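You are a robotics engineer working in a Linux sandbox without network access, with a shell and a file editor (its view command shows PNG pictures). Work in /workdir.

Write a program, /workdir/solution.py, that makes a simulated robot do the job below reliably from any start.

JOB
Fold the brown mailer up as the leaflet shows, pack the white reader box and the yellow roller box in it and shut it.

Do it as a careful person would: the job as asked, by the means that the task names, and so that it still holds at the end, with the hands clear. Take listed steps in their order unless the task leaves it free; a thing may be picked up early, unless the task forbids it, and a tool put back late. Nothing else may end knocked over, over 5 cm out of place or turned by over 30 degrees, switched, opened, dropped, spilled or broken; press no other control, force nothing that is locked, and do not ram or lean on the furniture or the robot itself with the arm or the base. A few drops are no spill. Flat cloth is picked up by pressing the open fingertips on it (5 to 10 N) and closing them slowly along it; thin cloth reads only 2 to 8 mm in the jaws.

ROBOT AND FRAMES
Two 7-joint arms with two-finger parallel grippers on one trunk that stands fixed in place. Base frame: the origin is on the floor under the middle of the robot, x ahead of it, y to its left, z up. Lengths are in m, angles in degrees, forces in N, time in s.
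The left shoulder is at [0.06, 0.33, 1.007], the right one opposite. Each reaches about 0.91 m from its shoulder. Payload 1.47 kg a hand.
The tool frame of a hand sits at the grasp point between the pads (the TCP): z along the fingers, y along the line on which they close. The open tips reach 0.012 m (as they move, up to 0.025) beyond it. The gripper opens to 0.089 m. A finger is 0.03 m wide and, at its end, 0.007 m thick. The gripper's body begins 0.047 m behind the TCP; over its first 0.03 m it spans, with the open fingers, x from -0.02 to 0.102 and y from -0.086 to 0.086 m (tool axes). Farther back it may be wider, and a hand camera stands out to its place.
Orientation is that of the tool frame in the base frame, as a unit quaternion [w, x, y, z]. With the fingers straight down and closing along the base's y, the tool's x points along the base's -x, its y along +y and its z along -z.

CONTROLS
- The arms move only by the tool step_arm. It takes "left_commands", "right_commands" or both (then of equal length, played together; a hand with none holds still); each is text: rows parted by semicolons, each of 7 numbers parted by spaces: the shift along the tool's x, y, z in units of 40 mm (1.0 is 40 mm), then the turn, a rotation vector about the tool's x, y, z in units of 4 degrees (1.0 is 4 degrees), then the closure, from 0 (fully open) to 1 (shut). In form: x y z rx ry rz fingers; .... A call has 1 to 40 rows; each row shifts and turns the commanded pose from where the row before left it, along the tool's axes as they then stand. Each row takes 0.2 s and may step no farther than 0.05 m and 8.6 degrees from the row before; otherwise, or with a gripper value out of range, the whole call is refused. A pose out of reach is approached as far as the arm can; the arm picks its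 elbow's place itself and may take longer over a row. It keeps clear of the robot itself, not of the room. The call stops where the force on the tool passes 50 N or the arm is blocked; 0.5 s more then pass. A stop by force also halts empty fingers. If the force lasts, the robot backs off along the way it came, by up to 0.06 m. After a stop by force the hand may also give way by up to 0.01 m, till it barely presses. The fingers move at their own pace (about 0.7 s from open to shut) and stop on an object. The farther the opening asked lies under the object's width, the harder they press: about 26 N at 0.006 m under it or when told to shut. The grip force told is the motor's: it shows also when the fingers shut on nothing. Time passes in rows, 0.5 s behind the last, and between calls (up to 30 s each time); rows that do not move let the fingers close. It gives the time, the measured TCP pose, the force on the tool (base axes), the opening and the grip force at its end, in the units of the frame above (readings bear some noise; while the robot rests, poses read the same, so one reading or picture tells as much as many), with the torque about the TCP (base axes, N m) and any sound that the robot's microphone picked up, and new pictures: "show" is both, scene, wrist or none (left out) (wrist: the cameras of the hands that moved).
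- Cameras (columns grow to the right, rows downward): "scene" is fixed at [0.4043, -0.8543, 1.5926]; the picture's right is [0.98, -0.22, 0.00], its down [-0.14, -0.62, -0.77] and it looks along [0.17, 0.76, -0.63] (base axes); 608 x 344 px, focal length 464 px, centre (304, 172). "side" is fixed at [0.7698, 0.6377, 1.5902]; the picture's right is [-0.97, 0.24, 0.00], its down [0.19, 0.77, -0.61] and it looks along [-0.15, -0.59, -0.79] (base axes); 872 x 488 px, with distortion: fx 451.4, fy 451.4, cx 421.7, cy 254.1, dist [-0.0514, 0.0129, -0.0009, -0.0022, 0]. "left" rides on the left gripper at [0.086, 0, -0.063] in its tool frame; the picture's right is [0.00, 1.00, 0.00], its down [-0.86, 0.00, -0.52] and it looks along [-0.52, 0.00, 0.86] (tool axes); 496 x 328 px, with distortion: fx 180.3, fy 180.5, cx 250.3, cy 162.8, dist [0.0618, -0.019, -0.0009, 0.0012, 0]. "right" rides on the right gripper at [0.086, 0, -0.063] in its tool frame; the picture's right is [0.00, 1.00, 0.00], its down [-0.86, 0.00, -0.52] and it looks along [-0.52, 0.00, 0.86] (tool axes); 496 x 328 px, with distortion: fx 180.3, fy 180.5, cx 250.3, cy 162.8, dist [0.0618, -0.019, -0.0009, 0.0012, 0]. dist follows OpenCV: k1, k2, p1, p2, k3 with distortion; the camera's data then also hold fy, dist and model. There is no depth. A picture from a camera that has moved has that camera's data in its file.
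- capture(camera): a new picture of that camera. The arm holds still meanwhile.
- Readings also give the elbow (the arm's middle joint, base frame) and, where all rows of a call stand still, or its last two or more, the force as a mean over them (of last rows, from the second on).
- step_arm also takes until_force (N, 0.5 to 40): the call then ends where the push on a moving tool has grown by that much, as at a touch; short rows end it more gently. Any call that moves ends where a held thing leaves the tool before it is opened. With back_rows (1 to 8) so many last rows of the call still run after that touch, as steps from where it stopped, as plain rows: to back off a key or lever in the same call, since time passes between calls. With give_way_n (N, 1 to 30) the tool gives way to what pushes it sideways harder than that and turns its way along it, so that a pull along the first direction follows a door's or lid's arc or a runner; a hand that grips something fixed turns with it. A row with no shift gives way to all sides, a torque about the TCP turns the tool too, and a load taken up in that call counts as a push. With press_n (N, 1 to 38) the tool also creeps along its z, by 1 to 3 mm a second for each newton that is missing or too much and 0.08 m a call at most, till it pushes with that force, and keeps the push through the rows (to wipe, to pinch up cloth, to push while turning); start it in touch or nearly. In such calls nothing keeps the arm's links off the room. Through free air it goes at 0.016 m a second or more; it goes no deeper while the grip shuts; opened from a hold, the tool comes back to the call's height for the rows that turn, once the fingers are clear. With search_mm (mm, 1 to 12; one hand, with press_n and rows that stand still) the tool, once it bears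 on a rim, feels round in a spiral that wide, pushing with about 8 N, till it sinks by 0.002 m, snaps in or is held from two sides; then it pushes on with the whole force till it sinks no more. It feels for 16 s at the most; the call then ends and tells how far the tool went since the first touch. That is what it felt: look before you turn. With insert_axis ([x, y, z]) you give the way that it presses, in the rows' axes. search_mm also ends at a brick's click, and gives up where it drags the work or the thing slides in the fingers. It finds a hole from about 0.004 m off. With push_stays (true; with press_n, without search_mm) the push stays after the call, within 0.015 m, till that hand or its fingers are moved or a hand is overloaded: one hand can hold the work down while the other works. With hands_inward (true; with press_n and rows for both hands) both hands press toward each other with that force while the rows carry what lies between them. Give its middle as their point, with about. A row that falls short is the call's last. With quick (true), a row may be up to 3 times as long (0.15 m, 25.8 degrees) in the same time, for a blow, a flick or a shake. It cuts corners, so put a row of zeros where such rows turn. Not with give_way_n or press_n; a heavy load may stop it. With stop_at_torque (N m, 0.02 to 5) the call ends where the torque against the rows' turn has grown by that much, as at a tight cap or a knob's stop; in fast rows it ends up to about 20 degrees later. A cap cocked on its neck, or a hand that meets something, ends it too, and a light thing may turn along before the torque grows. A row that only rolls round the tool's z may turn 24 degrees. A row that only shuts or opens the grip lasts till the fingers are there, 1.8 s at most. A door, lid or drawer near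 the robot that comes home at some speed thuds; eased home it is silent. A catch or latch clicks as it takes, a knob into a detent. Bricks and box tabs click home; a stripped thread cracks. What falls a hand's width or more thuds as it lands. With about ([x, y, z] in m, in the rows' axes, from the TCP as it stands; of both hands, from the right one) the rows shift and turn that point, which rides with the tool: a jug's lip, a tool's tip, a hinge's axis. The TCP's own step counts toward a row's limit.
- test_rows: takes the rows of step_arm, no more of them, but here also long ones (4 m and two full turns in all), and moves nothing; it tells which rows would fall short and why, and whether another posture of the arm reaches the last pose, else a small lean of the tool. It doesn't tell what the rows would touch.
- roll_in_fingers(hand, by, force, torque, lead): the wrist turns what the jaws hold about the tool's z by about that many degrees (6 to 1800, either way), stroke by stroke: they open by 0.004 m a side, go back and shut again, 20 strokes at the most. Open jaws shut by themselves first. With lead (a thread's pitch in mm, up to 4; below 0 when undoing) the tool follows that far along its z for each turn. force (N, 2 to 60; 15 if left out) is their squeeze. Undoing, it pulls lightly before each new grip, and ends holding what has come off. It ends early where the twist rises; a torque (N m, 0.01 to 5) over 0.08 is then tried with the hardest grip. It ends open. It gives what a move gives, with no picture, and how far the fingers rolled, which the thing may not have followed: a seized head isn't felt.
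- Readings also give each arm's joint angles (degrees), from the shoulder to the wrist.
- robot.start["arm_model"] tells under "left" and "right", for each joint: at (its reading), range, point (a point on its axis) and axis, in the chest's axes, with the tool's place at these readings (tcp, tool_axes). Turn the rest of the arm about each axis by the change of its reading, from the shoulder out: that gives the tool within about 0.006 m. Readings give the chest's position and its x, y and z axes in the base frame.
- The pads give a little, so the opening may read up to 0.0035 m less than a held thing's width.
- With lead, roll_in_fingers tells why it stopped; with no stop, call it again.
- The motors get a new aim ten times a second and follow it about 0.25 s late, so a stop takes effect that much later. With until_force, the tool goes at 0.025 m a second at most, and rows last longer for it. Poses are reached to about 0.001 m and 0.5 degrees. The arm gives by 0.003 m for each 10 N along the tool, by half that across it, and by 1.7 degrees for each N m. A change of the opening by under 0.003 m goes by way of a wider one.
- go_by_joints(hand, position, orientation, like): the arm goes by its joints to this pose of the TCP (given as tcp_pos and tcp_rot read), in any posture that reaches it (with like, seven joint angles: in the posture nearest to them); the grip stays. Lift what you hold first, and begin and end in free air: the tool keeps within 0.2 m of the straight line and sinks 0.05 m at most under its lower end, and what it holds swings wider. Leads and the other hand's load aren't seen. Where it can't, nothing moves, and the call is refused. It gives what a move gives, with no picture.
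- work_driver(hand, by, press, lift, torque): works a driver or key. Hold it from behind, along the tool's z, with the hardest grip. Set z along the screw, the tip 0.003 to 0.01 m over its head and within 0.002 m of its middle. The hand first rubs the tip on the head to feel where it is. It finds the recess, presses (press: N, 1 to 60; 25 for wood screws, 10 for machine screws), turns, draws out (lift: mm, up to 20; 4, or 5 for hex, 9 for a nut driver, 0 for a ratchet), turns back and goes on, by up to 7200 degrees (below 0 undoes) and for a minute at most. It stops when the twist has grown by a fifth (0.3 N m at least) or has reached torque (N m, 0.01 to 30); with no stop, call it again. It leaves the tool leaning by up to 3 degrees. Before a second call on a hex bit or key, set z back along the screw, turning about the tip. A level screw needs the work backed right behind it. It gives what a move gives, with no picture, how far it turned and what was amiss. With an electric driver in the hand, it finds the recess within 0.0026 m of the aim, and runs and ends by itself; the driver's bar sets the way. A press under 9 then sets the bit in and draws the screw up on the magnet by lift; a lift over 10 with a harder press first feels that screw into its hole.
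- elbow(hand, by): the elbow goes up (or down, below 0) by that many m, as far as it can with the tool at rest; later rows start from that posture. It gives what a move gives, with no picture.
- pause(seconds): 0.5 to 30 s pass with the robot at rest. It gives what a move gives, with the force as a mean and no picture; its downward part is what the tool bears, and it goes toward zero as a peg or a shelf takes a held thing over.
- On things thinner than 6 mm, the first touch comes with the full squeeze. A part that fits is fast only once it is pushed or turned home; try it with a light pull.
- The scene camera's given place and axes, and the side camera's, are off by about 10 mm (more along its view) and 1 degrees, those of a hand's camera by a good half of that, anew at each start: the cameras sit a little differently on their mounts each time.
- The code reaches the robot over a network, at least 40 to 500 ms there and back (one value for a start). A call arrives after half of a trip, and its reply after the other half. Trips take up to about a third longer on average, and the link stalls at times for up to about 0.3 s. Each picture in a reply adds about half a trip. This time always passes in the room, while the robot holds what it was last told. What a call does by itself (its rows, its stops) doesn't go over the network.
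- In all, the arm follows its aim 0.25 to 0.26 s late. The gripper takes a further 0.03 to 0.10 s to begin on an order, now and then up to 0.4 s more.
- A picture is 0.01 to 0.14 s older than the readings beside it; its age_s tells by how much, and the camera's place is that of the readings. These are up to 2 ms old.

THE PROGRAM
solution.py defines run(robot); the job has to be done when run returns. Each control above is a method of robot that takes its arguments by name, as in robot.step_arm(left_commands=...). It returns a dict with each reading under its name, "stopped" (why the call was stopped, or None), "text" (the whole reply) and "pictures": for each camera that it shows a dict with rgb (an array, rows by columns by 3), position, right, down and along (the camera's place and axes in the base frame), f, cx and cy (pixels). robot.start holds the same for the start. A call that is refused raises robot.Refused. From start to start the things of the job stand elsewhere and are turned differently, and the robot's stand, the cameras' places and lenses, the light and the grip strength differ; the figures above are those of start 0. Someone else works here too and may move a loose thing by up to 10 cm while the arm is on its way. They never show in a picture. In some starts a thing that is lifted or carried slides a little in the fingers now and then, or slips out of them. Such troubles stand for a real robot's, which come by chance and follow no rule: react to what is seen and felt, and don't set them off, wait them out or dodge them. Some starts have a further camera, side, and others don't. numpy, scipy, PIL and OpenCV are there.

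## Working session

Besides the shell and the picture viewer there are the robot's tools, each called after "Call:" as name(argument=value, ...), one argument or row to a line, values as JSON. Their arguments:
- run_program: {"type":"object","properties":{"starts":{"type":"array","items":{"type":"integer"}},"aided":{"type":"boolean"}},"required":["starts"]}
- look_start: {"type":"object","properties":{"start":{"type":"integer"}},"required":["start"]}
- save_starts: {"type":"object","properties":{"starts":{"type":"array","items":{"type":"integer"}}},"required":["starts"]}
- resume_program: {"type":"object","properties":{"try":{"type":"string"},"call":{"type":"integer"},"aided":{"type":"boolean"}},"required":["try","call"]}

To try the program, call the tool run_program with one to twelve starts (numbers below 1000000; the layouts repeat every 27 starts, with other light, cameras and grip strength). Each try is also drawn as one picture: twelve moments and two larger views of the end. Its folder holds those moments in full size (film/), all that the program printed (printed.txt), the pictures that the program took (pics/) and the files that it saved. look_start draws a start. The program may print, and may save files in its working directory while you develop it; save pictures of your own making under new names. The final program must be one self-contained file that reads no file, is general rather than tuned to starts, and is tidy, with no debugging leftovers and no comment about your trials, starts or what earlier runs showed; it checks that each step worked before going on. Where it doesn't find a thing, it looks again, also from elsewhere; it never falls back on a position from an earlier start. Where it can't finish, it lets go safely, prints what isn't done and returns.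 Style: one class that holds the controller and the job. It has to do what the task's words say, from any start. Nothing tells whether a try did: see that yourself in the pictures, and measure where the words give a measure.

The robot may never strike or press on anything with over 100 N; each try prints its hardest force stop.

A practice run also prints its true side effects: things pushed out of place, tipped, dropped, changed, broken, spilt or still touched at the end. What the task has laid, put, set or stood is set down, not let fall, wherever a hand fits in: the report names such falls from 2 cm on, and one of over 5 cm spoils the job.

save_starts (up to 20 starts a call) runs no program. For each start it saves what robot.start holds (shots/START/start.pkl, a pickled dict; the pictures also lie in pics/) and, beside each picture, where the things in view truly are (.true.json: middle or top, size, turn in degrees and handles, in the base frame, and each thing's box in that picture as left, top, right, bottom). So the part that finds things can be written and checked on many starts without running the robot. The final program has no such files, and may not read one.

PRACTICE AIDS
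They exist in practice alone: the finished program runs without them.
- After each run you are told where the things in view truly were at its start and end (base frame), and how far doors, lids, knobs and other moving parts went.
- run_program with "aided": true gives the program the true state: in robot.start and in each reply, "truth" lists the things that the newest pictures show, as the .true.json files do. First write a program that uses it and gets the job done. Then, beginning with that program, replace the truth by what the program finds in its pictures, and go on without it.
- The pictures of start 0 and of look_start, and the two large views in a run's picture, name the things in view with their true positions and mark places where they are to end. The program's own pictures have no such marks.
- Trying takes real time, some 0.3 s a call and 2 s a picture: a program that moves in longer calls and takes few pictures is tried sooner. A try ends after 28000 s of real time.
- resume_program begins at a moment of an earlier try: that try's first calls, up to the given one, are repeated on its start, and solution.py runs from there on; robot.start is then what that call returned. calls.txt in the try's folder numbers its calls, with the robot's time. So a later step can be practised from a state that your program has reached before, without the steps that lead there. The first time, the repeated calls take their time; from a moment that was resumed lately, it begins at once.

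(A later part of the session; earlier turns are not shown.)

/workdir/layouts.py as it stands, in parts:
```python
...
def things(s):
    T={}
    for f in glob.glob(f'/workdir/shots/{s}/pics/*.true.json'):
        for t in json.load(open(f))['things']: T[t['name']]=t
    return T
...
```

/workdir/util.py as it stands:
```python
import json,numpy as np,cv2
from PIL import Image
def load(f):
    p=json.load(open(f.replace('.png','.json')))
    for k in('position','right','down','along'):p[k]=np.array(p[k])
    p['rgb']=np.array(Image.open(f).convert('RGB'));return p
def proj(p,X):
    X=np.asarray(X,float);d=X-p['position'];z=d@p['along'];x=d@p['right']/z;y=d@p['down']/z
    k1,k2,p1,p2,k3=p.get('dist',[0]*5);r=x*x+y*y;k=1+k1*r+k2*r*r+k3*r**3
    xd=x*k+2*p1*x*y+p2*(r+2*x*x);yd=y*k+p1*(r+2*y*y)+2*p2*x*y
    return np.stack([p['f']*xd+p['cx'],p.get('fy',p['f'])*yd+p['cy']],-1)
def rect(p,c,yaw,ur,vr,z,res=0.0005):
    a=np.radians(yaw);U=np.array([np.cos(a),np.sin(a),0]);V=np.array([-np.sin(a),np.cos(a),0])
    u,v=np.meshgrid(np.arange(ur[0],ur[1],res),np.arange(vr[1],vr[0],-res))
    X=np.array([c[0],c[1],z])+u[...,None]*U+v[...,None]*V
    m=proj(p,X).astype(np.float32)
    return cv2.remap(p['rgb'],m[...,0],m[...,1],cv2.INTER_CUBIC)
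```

```bash
cd /workdir && cut -c1-230 runs/043_start13/log.txt | sed -n 1,200p
```

```text
== STAGE 0 place the blank 0.0
   6.7 survey:624 R [170.   19.6 312.2] 89 F[-0.7  0.5 -0.3] L [-620.8 -114.6  261.3] 89 F[ 0.6 -0.  -0.2] 
  13.3 survey:624 R [170.3  19.8 312. ] 89 F[ 0.2  0.3 -0.3] L [-169.7   19.6  312.7] 89 F[ 0.2  1.7 -0.1] 
  17.0 survey:621 R [171.3 120.2 300.9] 0 F[-0.3  1.1  0.4] L [-169.8  121.   299.5] 0 F[ 1.3 -0.4  0.1] 
  20.6 survey:621 R [130.9  60.  251.2] 0 F[ 0.3 -0.1  1.1] L [-130.6   59.7  249.3] 0 F[0.8 0.3 0.5] 
  24.4 survey:621 R [111.3  60.9 189.9] 0 F[-0.1  0.2 -0.2] L [-109.8   59.7  189.7] 0 F[ 0.2  0.1 -0.7] 
  BOX white reader box {'middle': array([ 608., -240.,  749.]), 'yaw': 20, 'size': (56, 40, 18), 'score': np.float32(1.9126732)} [0.608, -0.239, 0.749] 18.0
  BOX yellow roller box {'middle': array([616., 312., 749.]), 'yaw': 130, 'size': (78, 30, 18), 'score': np.float32(1.7377558)} [0.616, 0.311, 0.749] 131.0
  ROUTE 295.0 [ 468.7   31.2 -120.8] [440. -50. -94.] 23
  40.3 slide:744 R [159.4 134.5 159.6] 0 F[ 0.  -1.  -0.7] L [-88.4  -4.7 190.1] 0 F[ 0.1 -0.3 -0.1] 
  42.0 slide:744 R [158.7 134.6 160. ] 0 F[ 0.2 -0.3  0. ] L [-159.3  134.9  160.2] 0 F[ 0.6 -0.4 -0.4] 
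  43.4 slide:745 R [127.8 124.3 111. ] 0 F[ 0.5 -0.2 -0.2] L [-127.8  124.3  109.6] 0 F[-1.2  0.2  0.2] 
  LOOK slide:746 q0.99 err [0.9 0.1] 0.2 at 469 31 -120.8 tilt 0 
  46.3 slide:748 R [128.4 125.6   2. ] 0 F[-0.3  0.4 -0.4] L [-127.7  125.     0.7] 0 F[ 0.  -0.4 -0.1] 
  47.2 slide:751 R [128.2 125.4   0.8] 0 F[ 0.1 -0.2  1. ] L [-127.6  124.9    0.9] 0 F[ 0.4 -0.3  0.4] 
  48.2 slide:751 R [127.9 125.2   0.4] 0 F[ 1.4 -0.7  1.6] L [-127.6  125.     0.9] 0 F[-0.6  0.2 -0.3] 
  49.1 slide:751 R [127.7 125.1   0.4] 0 F[1.7 1.2 1.3] L [-127.6  125.     0.9] 0 F[0.2 0.1 0.8] 
  50.1 slide:751 R [127.6 125.1   0.4] 0 F[0.1 1.  1.2] L [-127.2  124.4    0.3] 0 F[ 0.3  0.2 -0.1] 
  55.5 slide:754 R [136.  179.7  -0. ] 0 F[1.8 0.6 0. ] L [-76.4  71.6   0.3] 0 F[-0.9 -0.1 -0.3] 
  57.8 slide:755 R [165.8 208.4 159.5] 0 F[-0.  -1.3  0.5] L [-116.2   65.8  159.2] 0 F[-0.3  0.5 -1.4] 
  LOOK slide:758 q0.98 err [ 0.7 -0.2] 0.3 at 444 -45 -93.7 tilt 0 
== TROUBLE RuntimeError('the blank did not follow the fingers')
  60.7 release:810 R [165.3 131.4 245. ] 0 F[ 0.1  0.  -0.6] L [-150.9  131.6  159.6] 0 F[ 0.1 -0.5  0.4] 
  62.5 release:813 R [200.1 -28.7 209.1] 0 F[0.2 0.3 0. ] L [-150.9  131.7  159.6] 0 F[ 0.1 -0.6  0. ] 
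  64.4 release:810 R [199.7 -28.3 209.5] 0 F[-0.   0.1 -0.7] L [-149.7  131.5  243.7] 0 F[-0.8 -0.5 -0.6] 
  66.9 release:813 R [199.9 -28.4 209.5] 0 F[-0.1  0.3  0.7] L [-200.3  -27.9  208.5] 0 F[-0.7 -0.1 -0.3] 
  73.1 survey:624 R [170.3  19.8 300.5] 0 F[-0.6  1.1  0.2] L [-157.2  -21.3  208.2] 0 F[-0.1  0.7 -0.1] 
  80.0 survey:624 R [170.3  19.8 300.5] 0 F[ 0.1 -0.5 -0.3] L [-169.8   20.4  300.5] 0 F[0.5 0.3 0. ] 
  83.7 survey:621 R [169.6 119.8 298.9] 0 F[0.3 0.8 0.7] L [-170.2  119.2  300.1] 0 F[0.2 0.7 1.1] 
  87.4 survey:621 R [129.1  59.4 249.6] 0 F[ 0.5 -0.5 -0.3] L [-130.7   58.1  249.9] 0 F[ 0.2 -0.5 -0.1] 
  91.0 survey:621 R [109.6  59.2 188.9] 0 F[-0.9 -0.2 -0.7] L [-110.6   59.9  189.8] 0 F[-0.1  0.4  0.5] 
  BOX white reader box {'middle': array([ 608., -240.,  749.]), 'yaw': 20, 'size': (56, 40, 18), 'score': np.float32(1.9199842)} [0.608, -0.239, 0.749] 18.0
  BOX yellow roller box {'middle': array([616., 312., 749.]), 'yaw': 135, 'size': (78, 30, 18), 'score': np.float32(1.7279713)} [0.616, 0.311, 0.749] 131.0
  ROUTE 295.0 [443.7 -44.6 -93.6] [440. -50. -94.] 6
== STAGE 1 fold up the front wall 91.0
 102.0 fold_front_wall:887 R [ 60.8  69.5 189. ] 0 F[-0.3  0.3  0.2] L [-201.   -30.   210.9] 0 F[-0.3 -0.  -0.5] 
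 105.5 fold_front_wall:887 R [ 60.7  69.4 189. ] 0 F[-0.2 -0.1  0.3] L [-200.2  -29.4  210.1] 0 F[ 0.  -0.7 -0.3] 
 108.0 fold_front_wall:888 R [199.5 -30.1 212.1] 0 F[-0.1  0.1  0.2] L [-200.2  -29.5  210.1] 0 F[-0.6  0.7  0.1] 
 111.5 fold_front_wall:888 R [199.8 -30.1 209.3] 0 F[ 0.6 -0.1  0.3] L [-200.3  -29.4  210.1] 0 F[1.4 0.3 1. ] 
 114.2 fold_front_wall:889 R [  58.3 -129.1  130.1] 0 F[0.9 1.1 0.2] L [-16.6  23.5 131.1] 89 F[0.7 0.4 0.5] 
  LOOK fold_front_wall:891 q0.98 err [-0.3 -1.1] 0.5 at 443 -44 -93.5 tilt 0 
 118.2 hold_flat:818 R [  58.7 -128.4  130.2] 0 F[-0.3  0.6  0.6] L [-14.1  90.6  11.7] 89 F[0.5 0.1 0.4] 
 120.5 hold_flat:819 R [  58.8 -128.8  130.3] 0 F[-0.7 -0.3 -0.4] L [-13.1  90.6   5.9] 89 F[-3.  -3.6 29.3] 
 121.8 hold_flat:819 R [  58.8 -128.8  130.3] 0 F[ 0.   1.  -0.6] L [-13.9  90.7   5.6] 90 F[-0.4 -0.1 29.1] 
  LOOK start_back_crease:875 q0.96 err [ 0.2 -1.1] 0.5 at 443 -44 -93.5 tilt 0 
 124.6 take_edge:860 R [  30.5 -137.7    2.7] 0 F[ 0.   0.  -0.7] L [-14.5  90.6   5.6] 90 F[-0.3  0.7 28.9] 
 125.7 take_edge:861 R [  30.2 -137.7    0.6] 0 F[ 0.3 -0.4 -0.2] L [-14.5  90.6   5.6] 90 F[-0.9  0.4 28.6] 
 127.9 take_edge:862 R [  30.3 -131.4    0.7] 0 F[ -1.3 -10.9   3.6] L [-14.5  90.7   5.6] 90 F[ 0.1  0.2 28.3] 
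 134.6 start_back_crease:878 R [  30.5 -138.    96.5] 0 F[-0.3 -0.2  0. ] L [-14.7  90.7   5.5] 90 F[-0.9  0.7 28.8] bw8 fw11 low2 row2
 136.5 start_back_crease:882 R [  30.6 -137.6   96.3] 0 F[ 0.1 -0.4 -0.1] L [-18.2  80.7  29. ] 89 F[0.2 0.3 0.8] bw9 fw11 low1 row1
 139.4 hold_flat:818 R [  30.6 -137.6   96.3] 0 F[-0.3 -0.1 -0.3] L [-15.8  24.4  11.1] 89 F[-0.4 -1.7  0.8] bw9 fw11 low1 row1
 141.8 hold_flat:819 R [  30.5 -138.    96.5] 0 F[ 0.2  0.4 -1.2] L [-15.1  24.6   7.2] 89 F[-2.5 -3.3 29. ] bw11 fw11 low1 row1
 143.1 hold_flat:819 R [  30.6 -138.    96.4] 0 F[ 1.  -0.4 -0.4] L [-15.8  24.7   6.9] 89 F[-1.5  0.2 29.4] bw11 fw11 low1 row1
  LOOK fold_front_wall:897 q0.71 err [-0.7 -1.8] 0.6 at 442 -43 -93.4 tilt 0 fw7/11 *bw24/11
 145.9 take_edge:860 R [  33.5 -137.1    1.9] 0 F[ 1.5 -0.5 -0.5] L [-14.9  25.5   6.9] 89 F[-2.1  0.8 30. ] bw11 fw11 low1 row1
 146.9 take_edge:861 R [  33.8 -137.6    1.2] 0 F[-0.5 -0.6  0.7] L [-14.9  25.5   6.9] 89 F[-0.9  0.7 30. ] bw11 fw11 low1 row1
 147.8 take_edge:861 R [  33.4 -137.     0.7] 0 F[-0.3  0.7  0.2] L [-14.9  25.5   6.8] 89 F[-1.9  0.2 29. ] bw11 fw11 low1 row1
 150.1 take_edge:862 R [  34.3 -129.8    0.6] 0 F[  0.2 -11.7   3.4] L [-14.9  25.6   6.8] 89 F[-1.5  1.  28.1] fw11 bw11 low1 row1
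 153.8 fold_front_wall:900 R [  36.2 -111.6   60.7] 0 F[-0.5 -0.3  0.5] L [-14.9  25.8   6.9] 90 F[ 0.4  2.9 28.8] bw11 fw22 low1 row1
 159.7 fold_front_wall:908 R [ 79.2 -93.2  78.9] 0 F[ 0.9  0.4 -0.3] L [-15.   25.9   6.8] 90 F[-2.5  1.3 31.2] bw11 fw69
 161.6 fold_front_wall:911 R [198.3 -31.1 207.3] 0 F[ 0.5  0.  -0.3] L [-15.   25.9   6.8] 90 F[-1.5  1.6 30.9] bw11 fw69
 164.2 release:810 R [198.5 -30.8 207.1] 0 F[ 0.2  0.  -1. ] L [-19.   46.3  79.5] 89 F[ 0.  -0.2  0.7] bw11 fw69
 166.3 release:813 R [198.4 -30.8 207.1] 0 F[ 1.  -1.3  0.1] L [-200.5  -31.8  210. ] 89 F[0.8 1.1 0.3] fw69
  LOOK fold_front_wall:913 q0.64 err [ 0.  -1.2] 0.6 at 444 -44 -93.4 tilt 11 *fw67/69 rfe3/-0 row4/0 lfe2/-0 low4/0
== STAGE 2 fold up the back wall 166.3
 170.3 fold_back_wall:928 R [198.  -32.1 207.1] 0 F[-0.7 -0.6 -0.6] L [-199.6  -29.8  210.5] 89 F[ 0.7  0.1 -0.2] fw69
 172.6 fold_back_wall:929 R [199.7 -29.6 210.4] 0 F[0.3 0.2 0.1] L [-199.5  -29.8  210.5] 89 F[-0.1 -0.4 -1.1] fw69
  LOOK fold_back_wall:930 q0.50 err [ 0.  -1.2] 0.6 at 444 -44 -93.4 tilt 11 *bw24/ rfe3/-0 row4/0 lfe2/-0 low4/0
== TROUBLE RuntimeError('the mailer does not look as it should')
```

```bash
cd /workdir && cut -c1-200 runs/043_start2/log.txt | sed -n 8,200p; cut -c1-200 runs/043_start5/log.txt; nproc; free -g
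```

```text
  BOX yellow roller box {'middle': array([744., 328., 749.]), 'yaw': 45, 'size': (78, 30, 18), 'score': np.float32(1.7062767)} [0.747, 0.332, 0.749] -137.0
  ROUTE 395.0 [508.6 -12.7 -92.9] [500. -10. -90.] 7
== STAGE 1 fold up the front wall 22.2
  38.0 fold_front_wall:887 R [ 97.6   5.8 189.3] 0 F[0.2 0.3 0.4] L [-202.3  -28.9  209.7] 0 F[ 0.1  0.1 -0.4] 
  40.6 fold_front_wall:887 R [ 97.9   5.9 189.3] 0 F[ 0.1 -0.3  0.5] L [-199.9  -29.9  210. ] 0 F[-0.7  0.1  0. ] 
  41.9 fold_front_wall:888 R [200.6 -30.8 210.1] 0 F[ 0.4 -0.5  0.1] L [-199.8  -30.1  210. ] 0 F[ 0.7  0.3 -0.2] 
  44.4 fold_front_wall:888 R [200.2 -30.5 209.9] 0 F[ 0.2 -0.2  0.7] L [-200.1  -29.9  210. ] 0 F[-0.1  0.2  0.7] 
  46.2 fold_front_wall:889 R [  61.2 -131.8  132.2] 0 F[-0.3 -0.6  0.7] L [-14.3  22.6 129.7] 89 F[-0.3  0.2 -0.3] 
  LOOK fold_front_wall:891 q0.98 err [-0.7 -0.7] 0.1 at 508 -13 -92.9 tilt 0 
  48.7 hold_flat:818 R [  60.7 -131.3  132.3] 0 F[-0.5 -0.7  0.9] L [-15.2  91.2  10.4] 89 F[ 0.6  0.6 -0.3] 
  50.9 hold_flat:819 R [  60.7 -131.9  132.6] 0 F[-0.5 -0.4  0.2] L [-14.6  91.7   5.9] 89 F[-2.6 -5.  29.3] 
  52.1 hold_flat:819 R [  60.7 -131.8  132.5] 0 F[ 1.5  1.  -0.3] L [-15.9  91.    5.7] 90 F[-0.7  2.1 29.2] 
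  LOOK start_back_crease:875 q0.98 err [-0.6 -0.7] 0.1 at 508 -13 -92.9 tilt 0 
  54.3 take_edge:860 R [  28.6 -136.     2.7] 0 F[-0.9  1.3 -0.2] L [-16.1  91.1   5.6] 90 F[-1.7  1.7 28.6] 
  55.1 take_edge:861 R [  28.  -136.5    1.1] 0 F[ 0.4 -0.4 -0.5] L [-16.1  91.1   5.6] 90 F[-1.6  1.8 29.2] 
  55.9 take_edge:861 R [  29.  -136.8    0.3] 0 F[-0.3 -0.5 -0.4] L [-16.1  91.1   5.6] 90 F[-1.2  1.3 28.9] 
  56.7 take_edge:861 R [  28.9 -136.8    0.4] 0 F[-0.2  0.3  0.3] L [-16.1  91.1   5.6] 90 F[-1.   1.4 29.3] 
  58.6 take_edge:862 R [  29.3 -131.4   -1. ] 0 F[ 0.6 -8.4  2.4] L [-16.1  91.1   5.6] 90 F[-1.   2.8 29.1] 
  64.6 start_back_crease:878 R [  32.5 -135.8   99.3] 0 F[ 0.4 -0.3  0.1] L [-16.1  91.3   5.8] 90 F[-2.7  1.9 29.2] bw18 lid1 fw18 low2 row1
  65.7 start_back_crease:882 R [  32.1 -135.1   99.1] 0 F[-0.3  0.6  0. ] L [-17.4  82.   26.5] 89 F[-0.1 -0.6  0.1] bw18 fw18 low1 row1
  67.7 hold_flat:818 R [  32.1 -135.1   99. ] 0 F[ 0.3 -0.4  0. ] L [-16.8  24.3  10.9] 89 F[-0.1  0.6  0.2] bw18 fw18 low1 row1
  69.9 hold_flat:819 R [  32.4 -135.5   99.5] 0 F[0.2 1.2 0.4] L [-15.8  25.2   7. ] 89 F[-1.2 -3.8 29. ] bw18 fw18 low1 row1
  71.1 hold_flat:819 R [  32.4 -135.5   99.5] 0 F[ 0.1  0.3 -0.1] L [-16.1  25.1   6.9] 89 F[-0.7  0.7 30.5] bw18 fw18 low1 row1
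  LOOK fold_front_wall:897 q0.52 err [-0.6 -0.7] 0.1 at 508 -13 -92.9 tilt 0 fw-0/18 *bw25/18
== TROUBLE RuntimeError('the mailer does not look as it should')
  73.7 release:810 R [  29.9 -136.4  185.4] 0 F[ 0.3 -0.6 -0.4] L [-16.2  25.    6.9] 89 F[-1.4  0.6 30. ] bw18 fw18 low1 row1
  75.3 release:813 R [199.9 -29.5 206.8] 0 F[-0.9 -0.  -1.3] L [-16.4  24.9   6.9] 89 F[-2.  -0.1 29.8] bw18 fw18 low1 row1
  77.2 release:810 R [199.4 -29.5 206.7] 0 F[-0.6 -0.8  0.6] L [-21.   44.8  78.6] 89 F[-0.6  0.4  0.2] bw18 fw18
  79.7 release:813 R [199.6 -29.3 206.6] 0 F[0.5 0.3 0.1] L [-200.6  -30.3  208.7] 89 F[-0.6 -0.   0.1] 
  81.3 fold_front_wall:887 R [199.6 -29.3 206.6] 0 F[ 0.   0.  -0.2] L [-199.5  -29.5  209.8] 89 F[0.6 0.3 0.1] 
  82.1 fold_front_wall:888 R [199.7 -29.7 210. ] 0 F[ 0.2  0.8 -1. ] L [-199.5  -29.5  209.9] 89 F[-0.4 -0.7  0.5] 
  84.0 fold_front_wall:889 R [  60.5 -130.7  132.1] 0 F[ 0.1 -0.3  0.4] L [-16.5  23.9 129.1] 89 F[-0.9 -0.1 -0.1] bw18 fw18
  LOOK fold_front_wall:891 q0.79 err [-0.5 -1.2] 0.1 at 508 -13 -92.9 tilt 0 fw7/18 bw23/18 rfe3/-0 lfe4/-0 lbe-2/0
  86.6 hold_flat:818 R [  60.7 -129.7  132.5] 0 F[ 0.7 -0.6 -0.3] L [-16.   23.4  10.9] 89 F[-0.2 -0.7  0.3] bw18 fw18
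  88.8 hold_flat:819 R [  60.5 -130.1  132.6] 0 F[-1.  -0.5  0.2] L [-15.9  23.9   7.3] 90 F[-2.7 -2.6 30.5] bw17 fw18
  90.0 hold_flat:819 R [  60.6 -130.   132.6] 0 F[-1.  -0.6 -0.1] L [-16.3  24.    7.3] 90 F[-0.1  0.5 28.6] bw17 fw18
  LOOK fold_front_wall:897 q0.71 err [-0.2 -1.9] 0.1 at 507 -14 -92.9 tilt 0 fw10/18 *bw24/17 rfe3/-0 lfe4/-0 lbe-2/0
  92.5 take_edge:860 R [  35.3 -137.9    1. ] 0 F[ 0.2 -0.8 -0.8] L [-16.6  24.5   7.3] 90 F[-0.3  0.1 28.6] bw17 fw18
  93.3 take_edge:861 R [  35.4 -137.9    1.3] 0 F[ 0.2  0.2 -0.3] L [-16.6  24.5   7.3] 90 F[ 0.3  0.3 27.8] bw17 fw18
  94.1 take_edge:861 R [  34.6 -137.4    0.4] 0 F[-0.8  0.7  0. ] L [-16.6  24.5   7.3] 90 F[-0.5  0.7 27.6] bw17 fw18
  96.1 take_edge:862 R [  34.7 -128.9   -1.1] 0 F[  0.3 -11.9   3.1] L [-16.6  24.6   7.1] 90 F[ 0.1  0.2 29.7] fw16 bw17
  99.7 fold_front_wall:900 R [  36.4 -109.5   61.6] 0 F[-0.8 -0.4  0.4] L [-16.6  24.4   7.4] 90 F[ 0.9  0.4 30. ] bw17 fw24
 105.4 fold_front_wall:908 R [ 79.8 -94.4  81.7] 0 F[ 0.4  0.8 -0.2] L [-16.6  24.4   7.3] 90 F[-0.   0.1 30.7] bw17 rfe-1 fw68 lfe-1
 107.8 fold_front_wall:911 R [198.2 -28.3 209.6] 0 F[ 0.1 -0.1  0.5] L [-16.7  24.4   7.3] 90 F[ 0.1 -0.5 30.1] bw17 fw68 lfe-1 rfe-1
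 109.7 release:810 R [198.1 -28.  209.4] 0 F[-0.2  0.1  0. ] L [-21.2  43.9  79.2] 89 F[0.8 0.2 0.7] bw17 fw68 lfe-1 rfe-1
 112.2 release:813 R [198.2 -27.9 209.3] 0 F[-0.7 -0.4  0.4] L [-198.9  -28.3  206.9] 89 F[0.2 0.2 0.3] lfe-1 rfe-1 fw68
  LOOK fold_front_wall:913 q0.57 err [-0.1 -4.9] 0.1 at 507 -14 -92.9 tilt 17 *fw75/68 rfe3/-1 lfe4/-1 lbe-2/0
== TROUBLE RuntimeError('the mailer does not look as it should')
== STAGE 0 place the blank 0.0
   6.7 survey:624 R [169.7  19.4 312.4] 89 F[0.7 0.5 0.2] L [-252.2  -61.7  334.3] 89 F[ 0.5 -0.3 -0.1] 
   8.4 survey:624 R [170.3  20.  312.3] 89 F[-0.6 -0.5  0.2] L [-169.5   19.6  312. ] 89 F[-0.3  1.   0. ] 
  11.5 survey:621 R [169.4 120.6 300. ] 0 F[-0.4  0.7 -0.1] L [-170.2  120.7  300.8] 0 F[ 0.6 -0.   0.1] 
  14.8 survey:621 R [129.7  59.4 250.8] 0 F[-0.8 -0.2 -0.3] L [-129.4   58.8  250.9] 0 F[ 0.3  0.1 -0.1] 
  18.0 survey:621 R [109.7  60.3 190. ] 0 F[-0.4  0.1  0.6] L [-110.4   58.7  189.3] 0 F[-0.1 -0.8 -0.9] 
  BOX white reader box {'middle': array([ 676., -212.,  749.]), 'yaw': 95, 'size': (56, 40, 18), 'score': np.float32(1.9394791)} [0.675, -0.211, 0.749] -83.0
  BOX yellow roller box {'middle': array([660., 252., 749.]), 'yaw': 130, 'size': (78, 30, 18), 'score': np.float32(1.667187)} [0.659, 0.252, 0.749] 127.0
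  ROUTE 300.0 [505.5  69.8 131.7] [390.  10. 270.] 70
  31.6 slide:744 R [-159.1  134.8  159.9] 0 F[ 0.5 -0.7  0. ] L [ 28.  -29.5 189.7] 0 F[-0.1 -0.4  0.4] 
  34.7 slide:744 R [-159.   134.8  160. ] 0 F[ 0.4 -0.3 -0.1] L [159.  134.6 159.2] 0 F[-0.3 -0.5  0.9] 
  35.7 slide:745 R [-129.4  124.   110.4] 0 F[ 0.8 -0.9  1.1] L [128.5 122.9 111.3] 0 F[-0.1 -0.3  0.6] 
  LOOK slide:746 q0.94 err [-0.3  0.5] -0.1 at 505 69 131.9 tilt 0 
  37.9 slide:748 R [-127.4  122.1    1.5] 0 F[-0.5  0.3  0.1] L [129.7 123.6   1.2] 0 F[ 0.1  0.1 -0.6] 
  38.7 slide:751 R [-127.3  122.1    0.8] 0 F[-0.2  0.1  0. ] L [129.8 123.3   1.3] 0 F[ 0.3 -0.7 -0.5] 
  39.5 slide:751 R [-128.4  123.3    0.6] 0 F[-0.6 -0.1  0.2] L [129.7 123.3   1.3] 0 F[ 0.7 -0.2  0.2] 
  40.3 slide:751 R [-128.2  123.2    0.6] 0 F[ 0.1 -0.5  0. ] L [128.3 123.4   0.4] 0 F[-0.1 -0.6 -0.7] 
  46.1 slide:754 R [-100.   -19.2    3.1] 0 F[-1.1  5.   7.7] L [ 59.3 156.8   3. ] 0 F[2.2 0.  3.9] 
  48.2 slide:755 R [-136.8  -43.2  158.7] 0 F[-0.9 -0.4 -0.3] L [ 74.5 196.6 162. ] 0 F[-0.3 -0.2  0.1] 
  LOOK slide:758 q0.18 err [ 38.1 -60.4] 48.5 at 466 130 180.5 tilt 0 
== TROUBLE RuntimeError('the mailer does not look as it should')
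  51.0 release:810 R [-161.7  136.2  242.3] 0 F[0.2 0.9 0.3] L [158.9 135.  162. ] 0 F[0.6 0.8 0.4] 
  54.2 release:813 R [ 74.8  29.6 223.9] 0 F[-0.2 -0.5  0.6] L [159. 135. 162.] 0 F[-0.8 -0.1  0.6]  
   !! right hand out of reach, approached as far as the arm can: row 7 (row 7: the arm would meet the other arm; short by 0.02 m and 0.0 degrees)
  55.6 release:810 R [ 74.4  29.8 223.8] 0 F[0.1 0.9 0.3] L [158.9 135.  162. ] 0 F[ 0.1 -0.6  0.2]  
   !! left hand out of reach, approached as far as the arm can: row 4 (row 4: the arm would meet the other arm; short by 0.027 m and 0.0 degrees)
  56.5 release:813 R [ 74.4  29.8 223.8] 0 F[ 0.7 -0.5  0. ] L [158.9 135.  162. ] 0 F[-0.7  0.4  0.4]  
   !! left hand out of reach, approached as far as the arm can: row 1 (row 1: the arm would meet the other arm; short by 0.04 m and 0.0 degrees)
  61.9 survey:624 R [170.4  20.  300. ] 0 F[-0.5  0.6  0. ] L [   6.8 -141.4  162. ] 0 F[-0.8  0.1  0.3] 
  66.9 survey:624 R [170.2  20.1 299.9] 0 F[ 0.   0.  -0.3] L [-169.9   20.   300.1] 0 F[-0.1 -0.1  0. ] 
  70.1 survey:621 R [169.8 118.9 301.4] 0 F[0.4 0.2 0.5] L [-169.7  120.7  300.7] 0 F[-0.1 -0.5  0.1] 
  73.2 survey:621 R [128.7  58.7 249.7] 0 F[ 0.5  0.8 -0.2] L [-130.7   59.4  252.1] 0 F[-0.2 -0.8 -0.5] 
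  76.4 survey:621 R [110.4  58.9 190.2] 0 F[-0.5  0.6  0. ] L [-111.3   60.5  191.1] 0 F[0.4 0.6 0.1] 
  BOX white reader box {'middle': array([ 676., -212.,  749.]), 'yaw': 100, 'size': (56, 40, 18), 'score': np.float32(1.9278333)} [0.675, -0.211, 0.749] -83.0
  BOX yellow roller box {'middle': array([656., 250., 749.]), 'yaw': 125, 'size': (78, 30, 18), 'score': np.float32(1.6679676)} [0.659, 0.252, 0.749] 127.0
  ROUTE 300.0 [505.4  69.7 132. ] [390.  10. 270.] 69
  86.7 slide:744 R [-158.8  134.7  159.6] 0 F[ 0.4 -0.3  0.1] L [ 27.5 -31.5 191.5] 0 F[ 0.6 -0.4 -0.5] 
  89.8 slide:744 R [-158.8  134.6  159.8] 0 F[ 0.3  0.2 -0.4] L [159.1 134.6 160.1] 0 F[-0.1  0.8  0.1] 
  90.9 slide:745 R [-128.3  127.5  110.5] 0 F[-0.1 -0.1  1.1] L [130.1 124.7 111. ] 0 F[ 0.5 -0.5  0. ] 
  LOOK slide:746 q0.93 err [-0.4  0.3] 0.1 at 505 69 132.1 tilt 0 
  93.0 slide:748 R [-127.1  126.3    1.3] 0 F[-0.1 -0.1 -0.5] L [130.1 122.5   2.2] 0 F[0.1 0.1 0.9] 
  93.9 slide:751 R [-127.2  126.6    1.7] 0 F[-0.5 -0.2  0.1] L [130.1 122.5   2.4] 0 F[-0.5 -0.1  0.1] 
  94.7 slide:751 R [-127.9  126.4    0.1] 0 F[-0.1 -0.6  1.4] L [130.1 122.5   2.4] 0 F[-0.  -0.8  0.1] 
  95.5 slide:751 R [-127.9  126.4    0.1] 0 F[0.2 1.1 2.8] L [130.1 122.6   2.4] 0 F[ 0.4 -0.1  0.6] 
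  96.3 slide:751 R [-127.9  126.4   -0. ] 0 F[0.7 0.9 2.3] L [129.  123.9   0.6] 0 F[ 0.3 -0.1 -0.1] 
 101.9 slide:754 R [-100.1  -20.4    3. ] 0 F[-1.1  2.9  5.7] L [ 60.7 157.3   3. ] 0 F[ 6.3 -1.1 12. ] 
 104.1 slide:755 R [-135.9  -38.7  160.1] 0 F[-0.2 -0.5  0.5] L [ 75.9 197.1 158.2] 0 F[-0.8 -0.7  0.4] 
  LOOK slide:758 q0.53 err [ 27.4 -29.3] 37.5 at 466 130 180.5 tilt 0 
== TROUBLE RuntimeError('the mailer does not look as it should')
2
               total        used        free      shared  buff/cache   available
Mem:               3           0           3           0           0           3
Swap:              0           0           0
```

```bash
cd /workdir && cat layouts.py mont.py off.py; python -c "
from layouts import *
for s in (5,13,20):
    for t in things(s) if isinstance(things(s),list) else things(s).values():
        if 'now' not in t: print(s,t)
" | cut -c1-260; ls runs/043_start5/pics runs/043_start5/film
```

```text
import json,glob,numpy as np,cv2
EDGE={**{s:.30 for s in (5,6,8,13,15,20,21,22,23,24)},**{s:.345 for s in (1,3,4,7,9,10,12,14,16,18,25)},**{s:.395 for s in (0,2,11,17,19)},26:.44}
half=[(0,-116.7),(122,-114),(147,-99),(147,-59.5),(159,-57.5),(224.5,-51),(227,-41),(227,41),(224.5,51),(159,57.5),(147,59.5),(147,99),(122,114),(95,117),(86.6,121),(110,131),(128,149),(138,167),(138,203),(86.6,221),(82,227),(82,259),(75,275),(60,281),(0,281)]
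OUT=np.array(half+[(-u,v) for u,v in half[::-1]])/1000
def things(s):
    T={}
    for f in glob.glob(f'/workdir/shots/{s}/pics/*.true.json'):
        for t in json.load(open(f))['things']: T[t['name']]=t
    return T
def R2(a): a=np.radians(a); return np.array([[np.cos(a),-np.sin(a)],[np.sin(a),np.cos(a)]])
if __name__=='__main__':
    tiles=[]
    for s in range(27):
        T=things(s); im=np.full((230,330,3),255,np.uint8)
        px=lambda P:np.int32(np.c_[165-(P[:,1]-.03)*330,225-(P[:,0]-.18)*310])
        m=T['brown mailer']; e=EDGE[s]
        cv2.fillPoly(im,[px(np.array([[e,-1],[e,1],[2,1],[2,-1]]))],(230,230,190))
        cv2.line(im,*map(tuple,px(np.array([[e+.43,-1],[e+.43,1]]))),(0,0,0))
        cv2.fillPoly(im,[px(OUT@R2(m['yaw']).T+m['centre'][:2])],(90,150,200))
        for n,t in T.items():
            if 'size' in t and 'mailer' not in n:
                b=np.array([[1,1],[1,-1],[-1,-1],[-1,1]])*np.array(t['size'][:2])/2
                col=(0,220,255) if 'yellow' in n else (255,255,255) if 'white' in n else (90,90,90)
                cv2.fillPoly(im,[px(b@R2(t['yaw']).T+t['centre'][:2])],col); cv2.polylines(im,[px(b@R2(t['yaw']).T+t['centre'][:2])],1,(0,0,0))
        cv2.putText(im,'%d (%.2f,%.2f) %d'%(s,*m['centre'][:2],m['yaw']),(3,14),0,.5,(0,0,255)); im[:,-1]=0; im[-1]=0
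        tiles.append(im)
    tiles+=[tiles[0]*0]
    cv2.imwrite('v/a.png',np.vstack([np.hstack(tiles[i:i+4]) for i in range(0,28,4)]))
import sys
from PIL import Image, ImageDraw
# usage: mont.py out cols scale files...(file[:x0,y0,x1,y1][@rot])
out,cols,sc=sys.argv[1],int(sys.argv[2]),float(sys.argv[3])
ims=[]
for f in sys.argv[4:]:
    rot=0
    if '@' in f: f,rot=f.split('@'); rot=int(rot)
    box=None
    if ':' in f: f,b=f.split(':'); box=tuple(map(int,b.split(',')))
    im=Image.open(f).convert('RGB')
    if box: im=im.crop(box)
    if rot: im=im.rotate(rot,expand=True)
    im=im.resize((int(im.width*sc),int(im.height*sc)),Image.LANCZOS)
    ImageDraw.Draw(im).text((3,3),f.split('/')[-1],fill='red')
    ims.append(im)
W=max(i.width for i in ims);H=max(i.height for i in ims)
M=Image.new('RGB',(W*cols,H*((len(ims)+cols-1)//cols)))
for k,i in enumerate(ims): M.paste(i,(k%cols*W,k//cols*H))
M.save(out)
import sys,glob,time,pickle; sys.path.insert(0,'/workdir')
import types,numpy as np, cv2
S=types.ModuleType("S"); exec(compile("".join(open(f).read() for f in sorted(glob.glob("/workdir/src/*.py"))),"solution.py","exec"),S.__dict__)
from util import load
from layouts import things
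from mock import Mock
np.set_printoptions(suppress=True,precision=2,linewidth=200)
def job(): return S.MailerJob(Mock(verbose=False))
def views(j,files): return [j.view(f[:-4].split('_')[-1],load(f)) for f in files]
def draw(j,v,st,k=2):
    im=cv2.resize(v['rgb'][...,::-1],None,fx=k,fy=k,interpolation=cv2.INTER_CUBIC)
    P=j.project(v,j.rims(st)[0])
    for p in P: cv2.circle(im,tuple(np.int32((p+.5)*k)),0,(0,0,255),-1)
    r=j.match_outline(v,st,2)
    if r is not None:
        for p,w in zip(r[3],r[4]): cv2.circle(im,tuple(np.int32((p+.5)*k)),1,(0,255,0),-1)
    return im
5 {'name': 'brown mailer', 'centre': [0.505, 0.07, 0.742], 'size': [0.196, 0.113, 0.003], 'yaw': 132.0, 'tilt': 0, 'foot_top_z': [0.74, 0.743], 'box': [135, 106, 222, 186]}
5 {'name': 'white reader box', 'centre': [0.675, -0.211, 0.749], 'size': [0.056, 0.04, 0.018], 'yaw': -83.0, 'tilt': 0, 'foot_top_z': [0.74, 0.758], 'box': [73, 197, 105, 214]}
5 {'name': 'brown mailer inside', 'top': [0.502, 0.068, 0.743], 'size': [0.152, 0.086], 'yaw': 132.0}
5 {'name': 'yellow roller box', 'centre': [0.659, 0.252, 0.749], 'size': [0.078, 0.03, 0.018], 'yaw': 127.0, 'tilt': 0, 'foot_top_z': [0.74, 0.758], 'box': [237, 188, 265, 211]}
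5 {'name': 'red keypad box', 'centre': [0.399, 0.324, 0.749], 'size': [0.082, 0.056, 0.018], 'yaw': -106.0, 'tilt': 0, 'foot_top_z': [0.74, 0.758], 'box': [261, 90, 307, 127]}
5 {'name': 'spare printer module', 'centre': [0.552, 0.366, 0.756], 'size': [0.071, 0.06, 0.032], 'yaw': -102.0, 'tilt': 0, 'foot_top_z': [0.74, 0.772], 'box': [278, 158, 312, 183]}
5 {'name': 'blue battery', 'centre': [0.485, -0.307, 0.749], 'size': [0.038, 0.068, 0.018], 'yaw': -76.0, 'tilt': 0, 'foot_top_z': [0.74, 0.758], 'box': [-9, 130, 31, 160]}
13 {'name': 'brown mailer', 'centre': [0.469, 0.032, 0.742], 'size': [0.196, 0.113, 0.003], 'yaw': -121.0, 'tilt': 0, 'foot_top_z': [0.74, 0.743], 'box': [-9, 157, 27, 204]}
13 {'name': 'white reader box', 'centre': [0.608, -0.239, 0.749], 'size': [0.056, 0.04, 0.018], 'yaw': 18.0, 'tilt': 0, 'foot_top_z': [0.74, 0.758]}
13 {'name': 'brown mailer inside', 'top': [0.473, 0.03, 0.743], 'size': [0.152, 0.086], 'yaw': -121.0}
13 {'name': 'yellow roller box', 'centre': [0.616, 0.311, 0.749], 'size': [0.078, 0.03, 0.018], 'yaw': 131.0, 'tilt': 0, 'foot_top_z': [0.74, 0.758], 'box': [113, 207, 144, 233]}
13 {'name': 'cover sheet', 'centre': [0.51, 0.57, 0.776], 'size': [0.34, 0.152, 0.003], 'yaw': 0.0, 'tilt': 0, 'foot_top_z': [0.775, 0.778], 'box': [174, 117, 266, 246]}
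13 {'name': 'sheet rest', 'centre': [0.51, 0.57, 0.757], 'size': [0.24, 0.09, 0.035], 'yaw': 0.0, 'tilt': 0, 'foot_top_z': [0.74, 0.775], 'box': [220, 181, 234, 208]}
13 {'name': 'short divider', 'centre': [0.41, 0.87, 0.756], 'size': [0.136, 0.003, 0.022], 'yaw': -90.0, 'tilt': 0, 'foot_top_z': [0.745, 0.767], 'box': [342, 146, 423, 153]}
13 {'name': 'divider rack', 'centre': [0.395, 0.87, 0.746], 'size': [0.12, 0.112, 0.013], 'yaw': -90.0, 'tilt': 0, 'foot_top_z': [0.74, 0.753], 'box': [341, 109, 432, 167]}
13 {'name': 'green display box', 'centre': [0.394, -0.383, 0.749], 'size': [0.082, 0.056, 0.018], 'yaw': -77.0, 'tilt': 0, 'foot_top_z': [0.74, 0.758]}
13 {'name': 'blue battery', 'centre': [0.538, -0.371, 0.749], 'size': [0.038, 0.068, 0.018], 'yaw': -103.0, 'tilt': 0, 'foot_top_z': [0.74, 0.758]}
13 {'name': 'spare printer module', 'centre': [0.503, 0.299, 0.756], 'size': [0.071, 0.06, 0.032], 'yaw': -77.0, 'tilt': 0, 'foot_top_z': [0.74, 0.772], 'box': [74, 172, 126, 202]}
20 {'name': 'brown mailer', 'centre': [0.485, -0.08, 0.742], 'size': [0.196, 0.113, 0.003], 'yaw': -26.0, 'tilt': 0, 'foot_top_z': [0.74, 0.743], 'box': [86, 76, 162, 184]}
20 {'name': 'white reader box', 'centre': [0.587, -0.321, 0.749], 'size': [0.056, 0.04, 0.018], 'yaw': 26.0, 'tilt': 0, 'foot_top_z': [0.74, 0.758], 'box': [3, 169, 47, 198]}
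20 {'name': 'brown mailer inside', 'top': [0.487, -0.077, 0.743], 'size': [0.152, 0.086], 'yaw': -26.0}
20 {'name': 'yellow roller box', 'centre': [0.63, 0.359, 0.749], 'size': [0.078, 0.03, 0.018], 'yaw': -174.0, 'tilt': 0, 'foot_top_z': [0.74, 0.758], 'box': [318, 179, 337, 206]}
20 {'name': 'spare printer module', 'centre': [0.521, 0.285, 0.756], 'size': [0.071, 0.06, 0.032], 'yaw': -96.0, 'tilt': 0, 'foot_top_z': [0.74, 0.772], 'box': [283, 143, 325, 172]}
20 {'name': 'red keypad box', 'centre': [0.302, 0.241, 0.749], 'size': [0.082, 0.056, 0.018], 'yaw': -97.0, 'tilt': 0, 'foot_top_z': [0.74, 0.758], 'box': [262, -7, 330, 50]}
runs/043_start5/film:
00_0s.png
01_7s.png
02_18s.png
03_32s.png
04_38s.png
05_46s.png
06_62s.png
07_67s.png
08_73s.png
09_87s.png
10_102s.png
11_104s.png

runs/043_start5/pics:
000_left.json
000_left.png
000_right.json
000_right.png
000_scene.json
000_scene.png
000_side.json
000_side.png
004_right.json
004_right.png
005_left.json
005_left.png
007_right.json
007_right.png
008_left.json
008_left.png
011_right.json
011_right.png
012_left.json
012_left.png
015_right.json
015_right.png
016_left.json
016_left.png
021_right.json
021_right.png
022_left.json
022_left.png
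031_right.json
031_right.png
032_left.json
032_left.png
041_right.json
041_right.png
043_left.json
043_left.png
045_right.json
045_right.png
046_left.json
046_left.png
049_right.json
049_right.png
050_left.json
050_left.png
052_right.json
052_right.png
053_left.json
053_left.png
058_right.json
058_right.png
059_left.json
059_left.png
069_right.json
069_right.png
070_left.json
070_left.png
```

View /workdir/runs/043_start5/film.png

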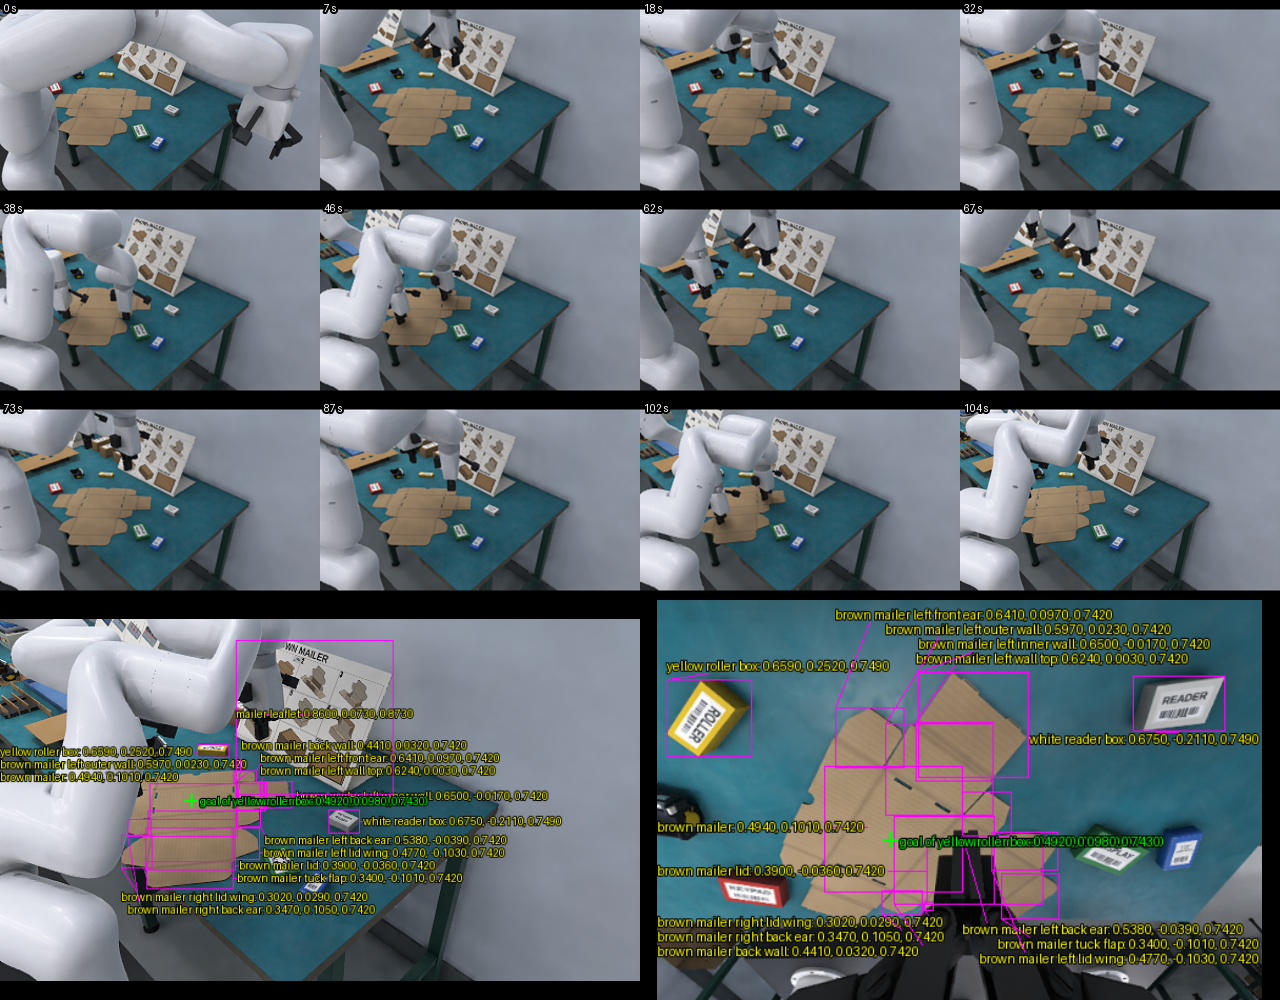

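```bash
cd /workdir && cat mock.py m3.py; for p in "390 10 -90" "420 10 -90" "440 -50 -94"; do echo "== $p"; timeout 250 python m3.py $p 2>&1 | cut -c1-170 | tail -22; done
```

```text
"""kinematic stand-in for the robot: reports hand-hand / hand-table clearance, reach and joint limits per call"""
import numpy as np, pickle, sys, traceback
from scipy.spatial.transform import Rotation as Rot
from scipy.spatial import cKDTree
from kin import Arm
def boxpts(x,y,z,d=7):
    g=[np.linspace(a,b,max(2,int(np.ceil((b-a)/d))+1)) for a,b in(x,y,z)]
    P=np.stack(np.meshgrid(*g,indexing='ij'),-1); m=np.zeros(P.shape[:3],bool)
    m[[0,-1]]=1;m[:,[0,-1]]=1;m[:,:,[0,-1]]=1
    return P[m]
BODY=np.vstack([boxpts((-29,29),(-52,52),(-80,-45)),boxpts((-37,37),(-50,50),(-150,-80)),boxpts((-58,-33),(-18,18),(-112,-77)),
  boxpts((72,108),(-14,14),(-95,-60)),boxpts((37,58),(-5,5),(-122,-103)),boxpts((58,80),(-5,5),(-107,-88))])
def tipz(g):
    y=0.0889*(1-g)/2-0.0090
    return np.sqrt(0.055**2-y*y)-0.04204+0.012
def hand(g):
    w=44.45*(1-g); t=tipz(g)*1000; P=[BODY]
    for s in(1,-1):
        for B in (boxpts((-15,15),(w,w+4.6),(t-7.5,t),4),boxpts((-15,15),(w,w+11.5),(t-41,t-7.5),5),boxpts((-11,11),(w+4,w+22),(t-52,t-41)),boxpts((-9,9),(w+10,53+.77*w),(t-66-.2*w,t-52-.2*w))):
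            P.append(B*[1,s,1])
    return np.vstack(P)/1000
def seg(a,b,r): n=int(np.linalg.norm(b-a)/.012)+2; return np.c_[np.linspace(a,b,n),np.full(n,r)]
def links(arm,q):
    p,R,P,A=arm.fk(q); z=R[:,2]
    A=A.copy(); A[4]*=-np.sign(A[4]@(P[3]-P[5])); side=P[5]+A[5]*.075*arm.sg
    return np.vstack([seg(p-.16*z,p-.25*z,.039),seg(p-.245*z,P[5],.041),seg(P[5],side,.040),seg(side,side-A[4]*.08,.032),seg(side-A[4]*.08,P[5]-A[4]*.18,.038),seg(P[5]-A[4]*.17,P[5]-A[4]*.34,.047),seg(P[5]-A[4]*.34,P[3],.055),seg(P[3],P[0],.06)])
class Refused(Exception): pass
class Mock:
    Refused=Refused
    def __init__(s,start=25,verbose=True):
        s.start=pickle.load(open(f'/workdir/shots/{start}/start.pkl','rb')); st=s.start; s.verbose=verbose
        s.arm={h:Arm(st['arm_model'][h],np.array(st['chest position'])) for h in('left','right')}
        for h,a in s.arm.items(): a.sg=-1 if h=='right' else 1
        s.q={h:np.radians(st[h+'_joint angles']) for h in s.arm}; s.g={h:0. for h in s.arm}; s.t=0; s.n=0
        s.cmd={h:s.arm[h].fk(s.q[h])[:2] for h in s.arm}; s.log=[]; s.obst=None
    def reply(s):
        r=dict(stopped=None,text='',clock=round(s.t,1),pictures={})
        for h in s.arm:
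            p,R=s.cmd[h]; q=Rot.from_matrix(R).as_quat()
            r.update({h+'_tcp_pos':list(p),h+'_tcp_rot':[q[3],*q[:3]],h+'_force':[0,0,0],h+'_moment':[0,0,0],h+'_opening':.0889*(1-s.g[h]),h+'_grip_force':0,h+'_joint angles':list(np.round(np.degrees(s.q[h]),1))})
        return r
    def clear(s):
        H={h:hand(s.g[h])@s.cmd[h][1].T+s.cmd[h][0] for h in s.arm}; L={h:links(s.arm[h],s.q[h]) for h in s.arm}
        T={h:cKDTree(H[h]) for h in H}
        d=T['left'].query(H['right'],distance_upper_bound=.1)[0].min()
        dl=min((T[a].query(L[b][:,:3])[0]-L[b][:,3]).min() for a,b in(('left','right'),('right','left')))
        dl=min(dl,(np.linalg.norm(L['left'][:,None,:3]-L['right'][None,:,:3],axis=2)-L['left'][:,None,3]-L['right'][None,:,3]).min())
        n=len(BODY)
        return [min(d,.099)*1000,dl*1000]+[(min(H[h][:n,2].min(),(L[h][:,2]-L[h][:,3]).min())-.74)*1000 for h in H]+[(min(H[h][:,0].min(),(L[h][:30,0]-L[h][:30,3]).min()))*1000 for h in H]
    def note(s,what,cl,err):
        s.n+=1; cl=np.min(cl,0); st=[f for f in traceback.extract_stack() if f.filename.endswith(('steps.py','solution.py')) and f.name not in('move','play','run','hold','call','push','press','swing')]
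        where='%s:%d'%(st[-1].name,st[-1].lineno) if st else ''
        s.log.append((where,cl,err,{h:np.degrees(s.q[h]) for h in s.q}))
        if s.verbose: print('%3d %-16s t%5.0f hands %3.0f arms %4.0f bodyz %4.0f %4.0f minx %4.0f %4.0f'%(s.n,where,s.t,*cl),'IKERR %.0f'%(err*1000) if err>.001 else '',*[np.round(np.degrees(s.q[h])).astype(int) for h in what])
    def step_arm(s,**kw):
        rows={h:np.array([[float(x) for x in r.split()] for r in kw[h+'_commands'].split(';')]) for h in s.arm if kw.get(h+'_commands')}
        n=len(next(iter(rows.values()))); cl=[]; err=0
        for i in range(n):
            for h,r in rows.items():
                p,R=s.cmd[h]; assert np.linalg.norm(r[i,:3])<=1.2501 and np.linalg.norm(r[i,3:6])*4<=(24.01 if abs(r[i,:5]).max()<1e-4 else 8.601),r[i]
                s.cmd[h]=(p+R@r[i,:3]*.04,R@Rot.from_rotvec(np.radians(r[i,3:6]*4)).as_matrix()); s.g[h]=r[i,6]
                s.q[h],e=s.arm[h].ik(*s.cmd[h],s.q[h],pref=s.q[h][2]*.8,it=25); err=max(err,e)
            if i%2==1 or i==n-1: cl.append(s.clear())
        s.t+=.2*n+.9; s.note(rows,cl,err); return s.reply()
    def go_by_joints(s,hand,position,orientation,like):
        o=orientation; s.cmd[hand]=(np.array(position),Rot.from_quat([*o[1:],o[0]]).as_matrix())
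        s.q[hand],e=s.arm[hand].ik(*s.cmd[hand],np.radians(like)); s.t+=4; s.note([hand],[s.clear()],e); return s.reply()
    def capture(s,camera): return s.reply()
    def pause(s,seconds): return s.reply()
import sys; from off import *
from mock import Mock
def mk(x,y,yaw,verbose=False):
    r=Mock(verbose=verbose); j=S.MailerJob(r); j.set_frame((x,y),yaw)
    j.look=lambda *a:False; j.check=lambda **k:None
    j.opening=lambda s:(j.reading[S.HAND[s]+'_opening']*1000 if j.closure[s]<1 else 9 if sys._getframe(1).f_code.co_name in('latch','hold_side_wall') else 3)
    j.settle=lambda *a:None
    n=j.note
    def note(r): n(r); j.clicks+=1
    j.note=note
    for s in S.HAND: j.swing(s,j.station(s,0))
    r.log.clear(); return j,r
ST=[('fold_front_wall',),('fold_back_wall',),('fold_ears',1),('fold_ears',-1),('raise_side',-1),('raise_side',1),('square_walls',),('roll_right_side',),('roll_left_side',),('fold_tuck_flap',),('fold_wing',1),('fold_wing',-1),('shut_lid',)]
def go(a,verbose=False):
    j,r=mk(*a,verbose); out=[]
    for n,*k in ST:
        r.log.clear(); t=r.t; getattr(j,n)(*k)
        e=max(r.log,key=lambda l:l[2]); c=min(r.log,key=lambda l:min(l[1][:2])); x=min(min(l[1][4:]) for l in r.log)
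        if e[2]>.001: out.append('IK%.0f@%s'%(e[2]*1000,e[0]))
        if min(c[1][:2])<8: out.append('C%.0f@%s'%(min(c[1][:2]),c[0]))
        if x<215: out.append('X%.0f@%s'%(x,n))
    return a,round(r.t),out
if __name__=='__main__':
    if len(sys.argv)>1: print(go(tuple(map(float,sys.argv[1:4])),len(sys.argv)>4))
== 390 10 -90
((390.0, 10.0, -90.0), 431, ['X76@fold_front_wall', 'X166@fold_ears', 'X157@fold_ears', 'X207@raise_side', 'X173@raise_side', 'X208@square_walls', 'X191@roll_right_side',
== 420 10 -90
((420.0, 10.0, -90.0), 431, ['X106@fold_front_wall', 'X191@fold_ears', 'X184@fold_ears', 'X198@raise_side', 'X209@roll_left_side', 'X205@fold_wing', 'X209@shut_lid'])
== 440 -50 -94
((440.0, -50.0, -94.0), 431, ['X121@fold_front_wall', 'X176@fold_ears', 'X210@fold_ears', 'X206@raise_side', 'X212@roll_right_side', 'X212@roll_left_side', 'X212@shut_lid
```

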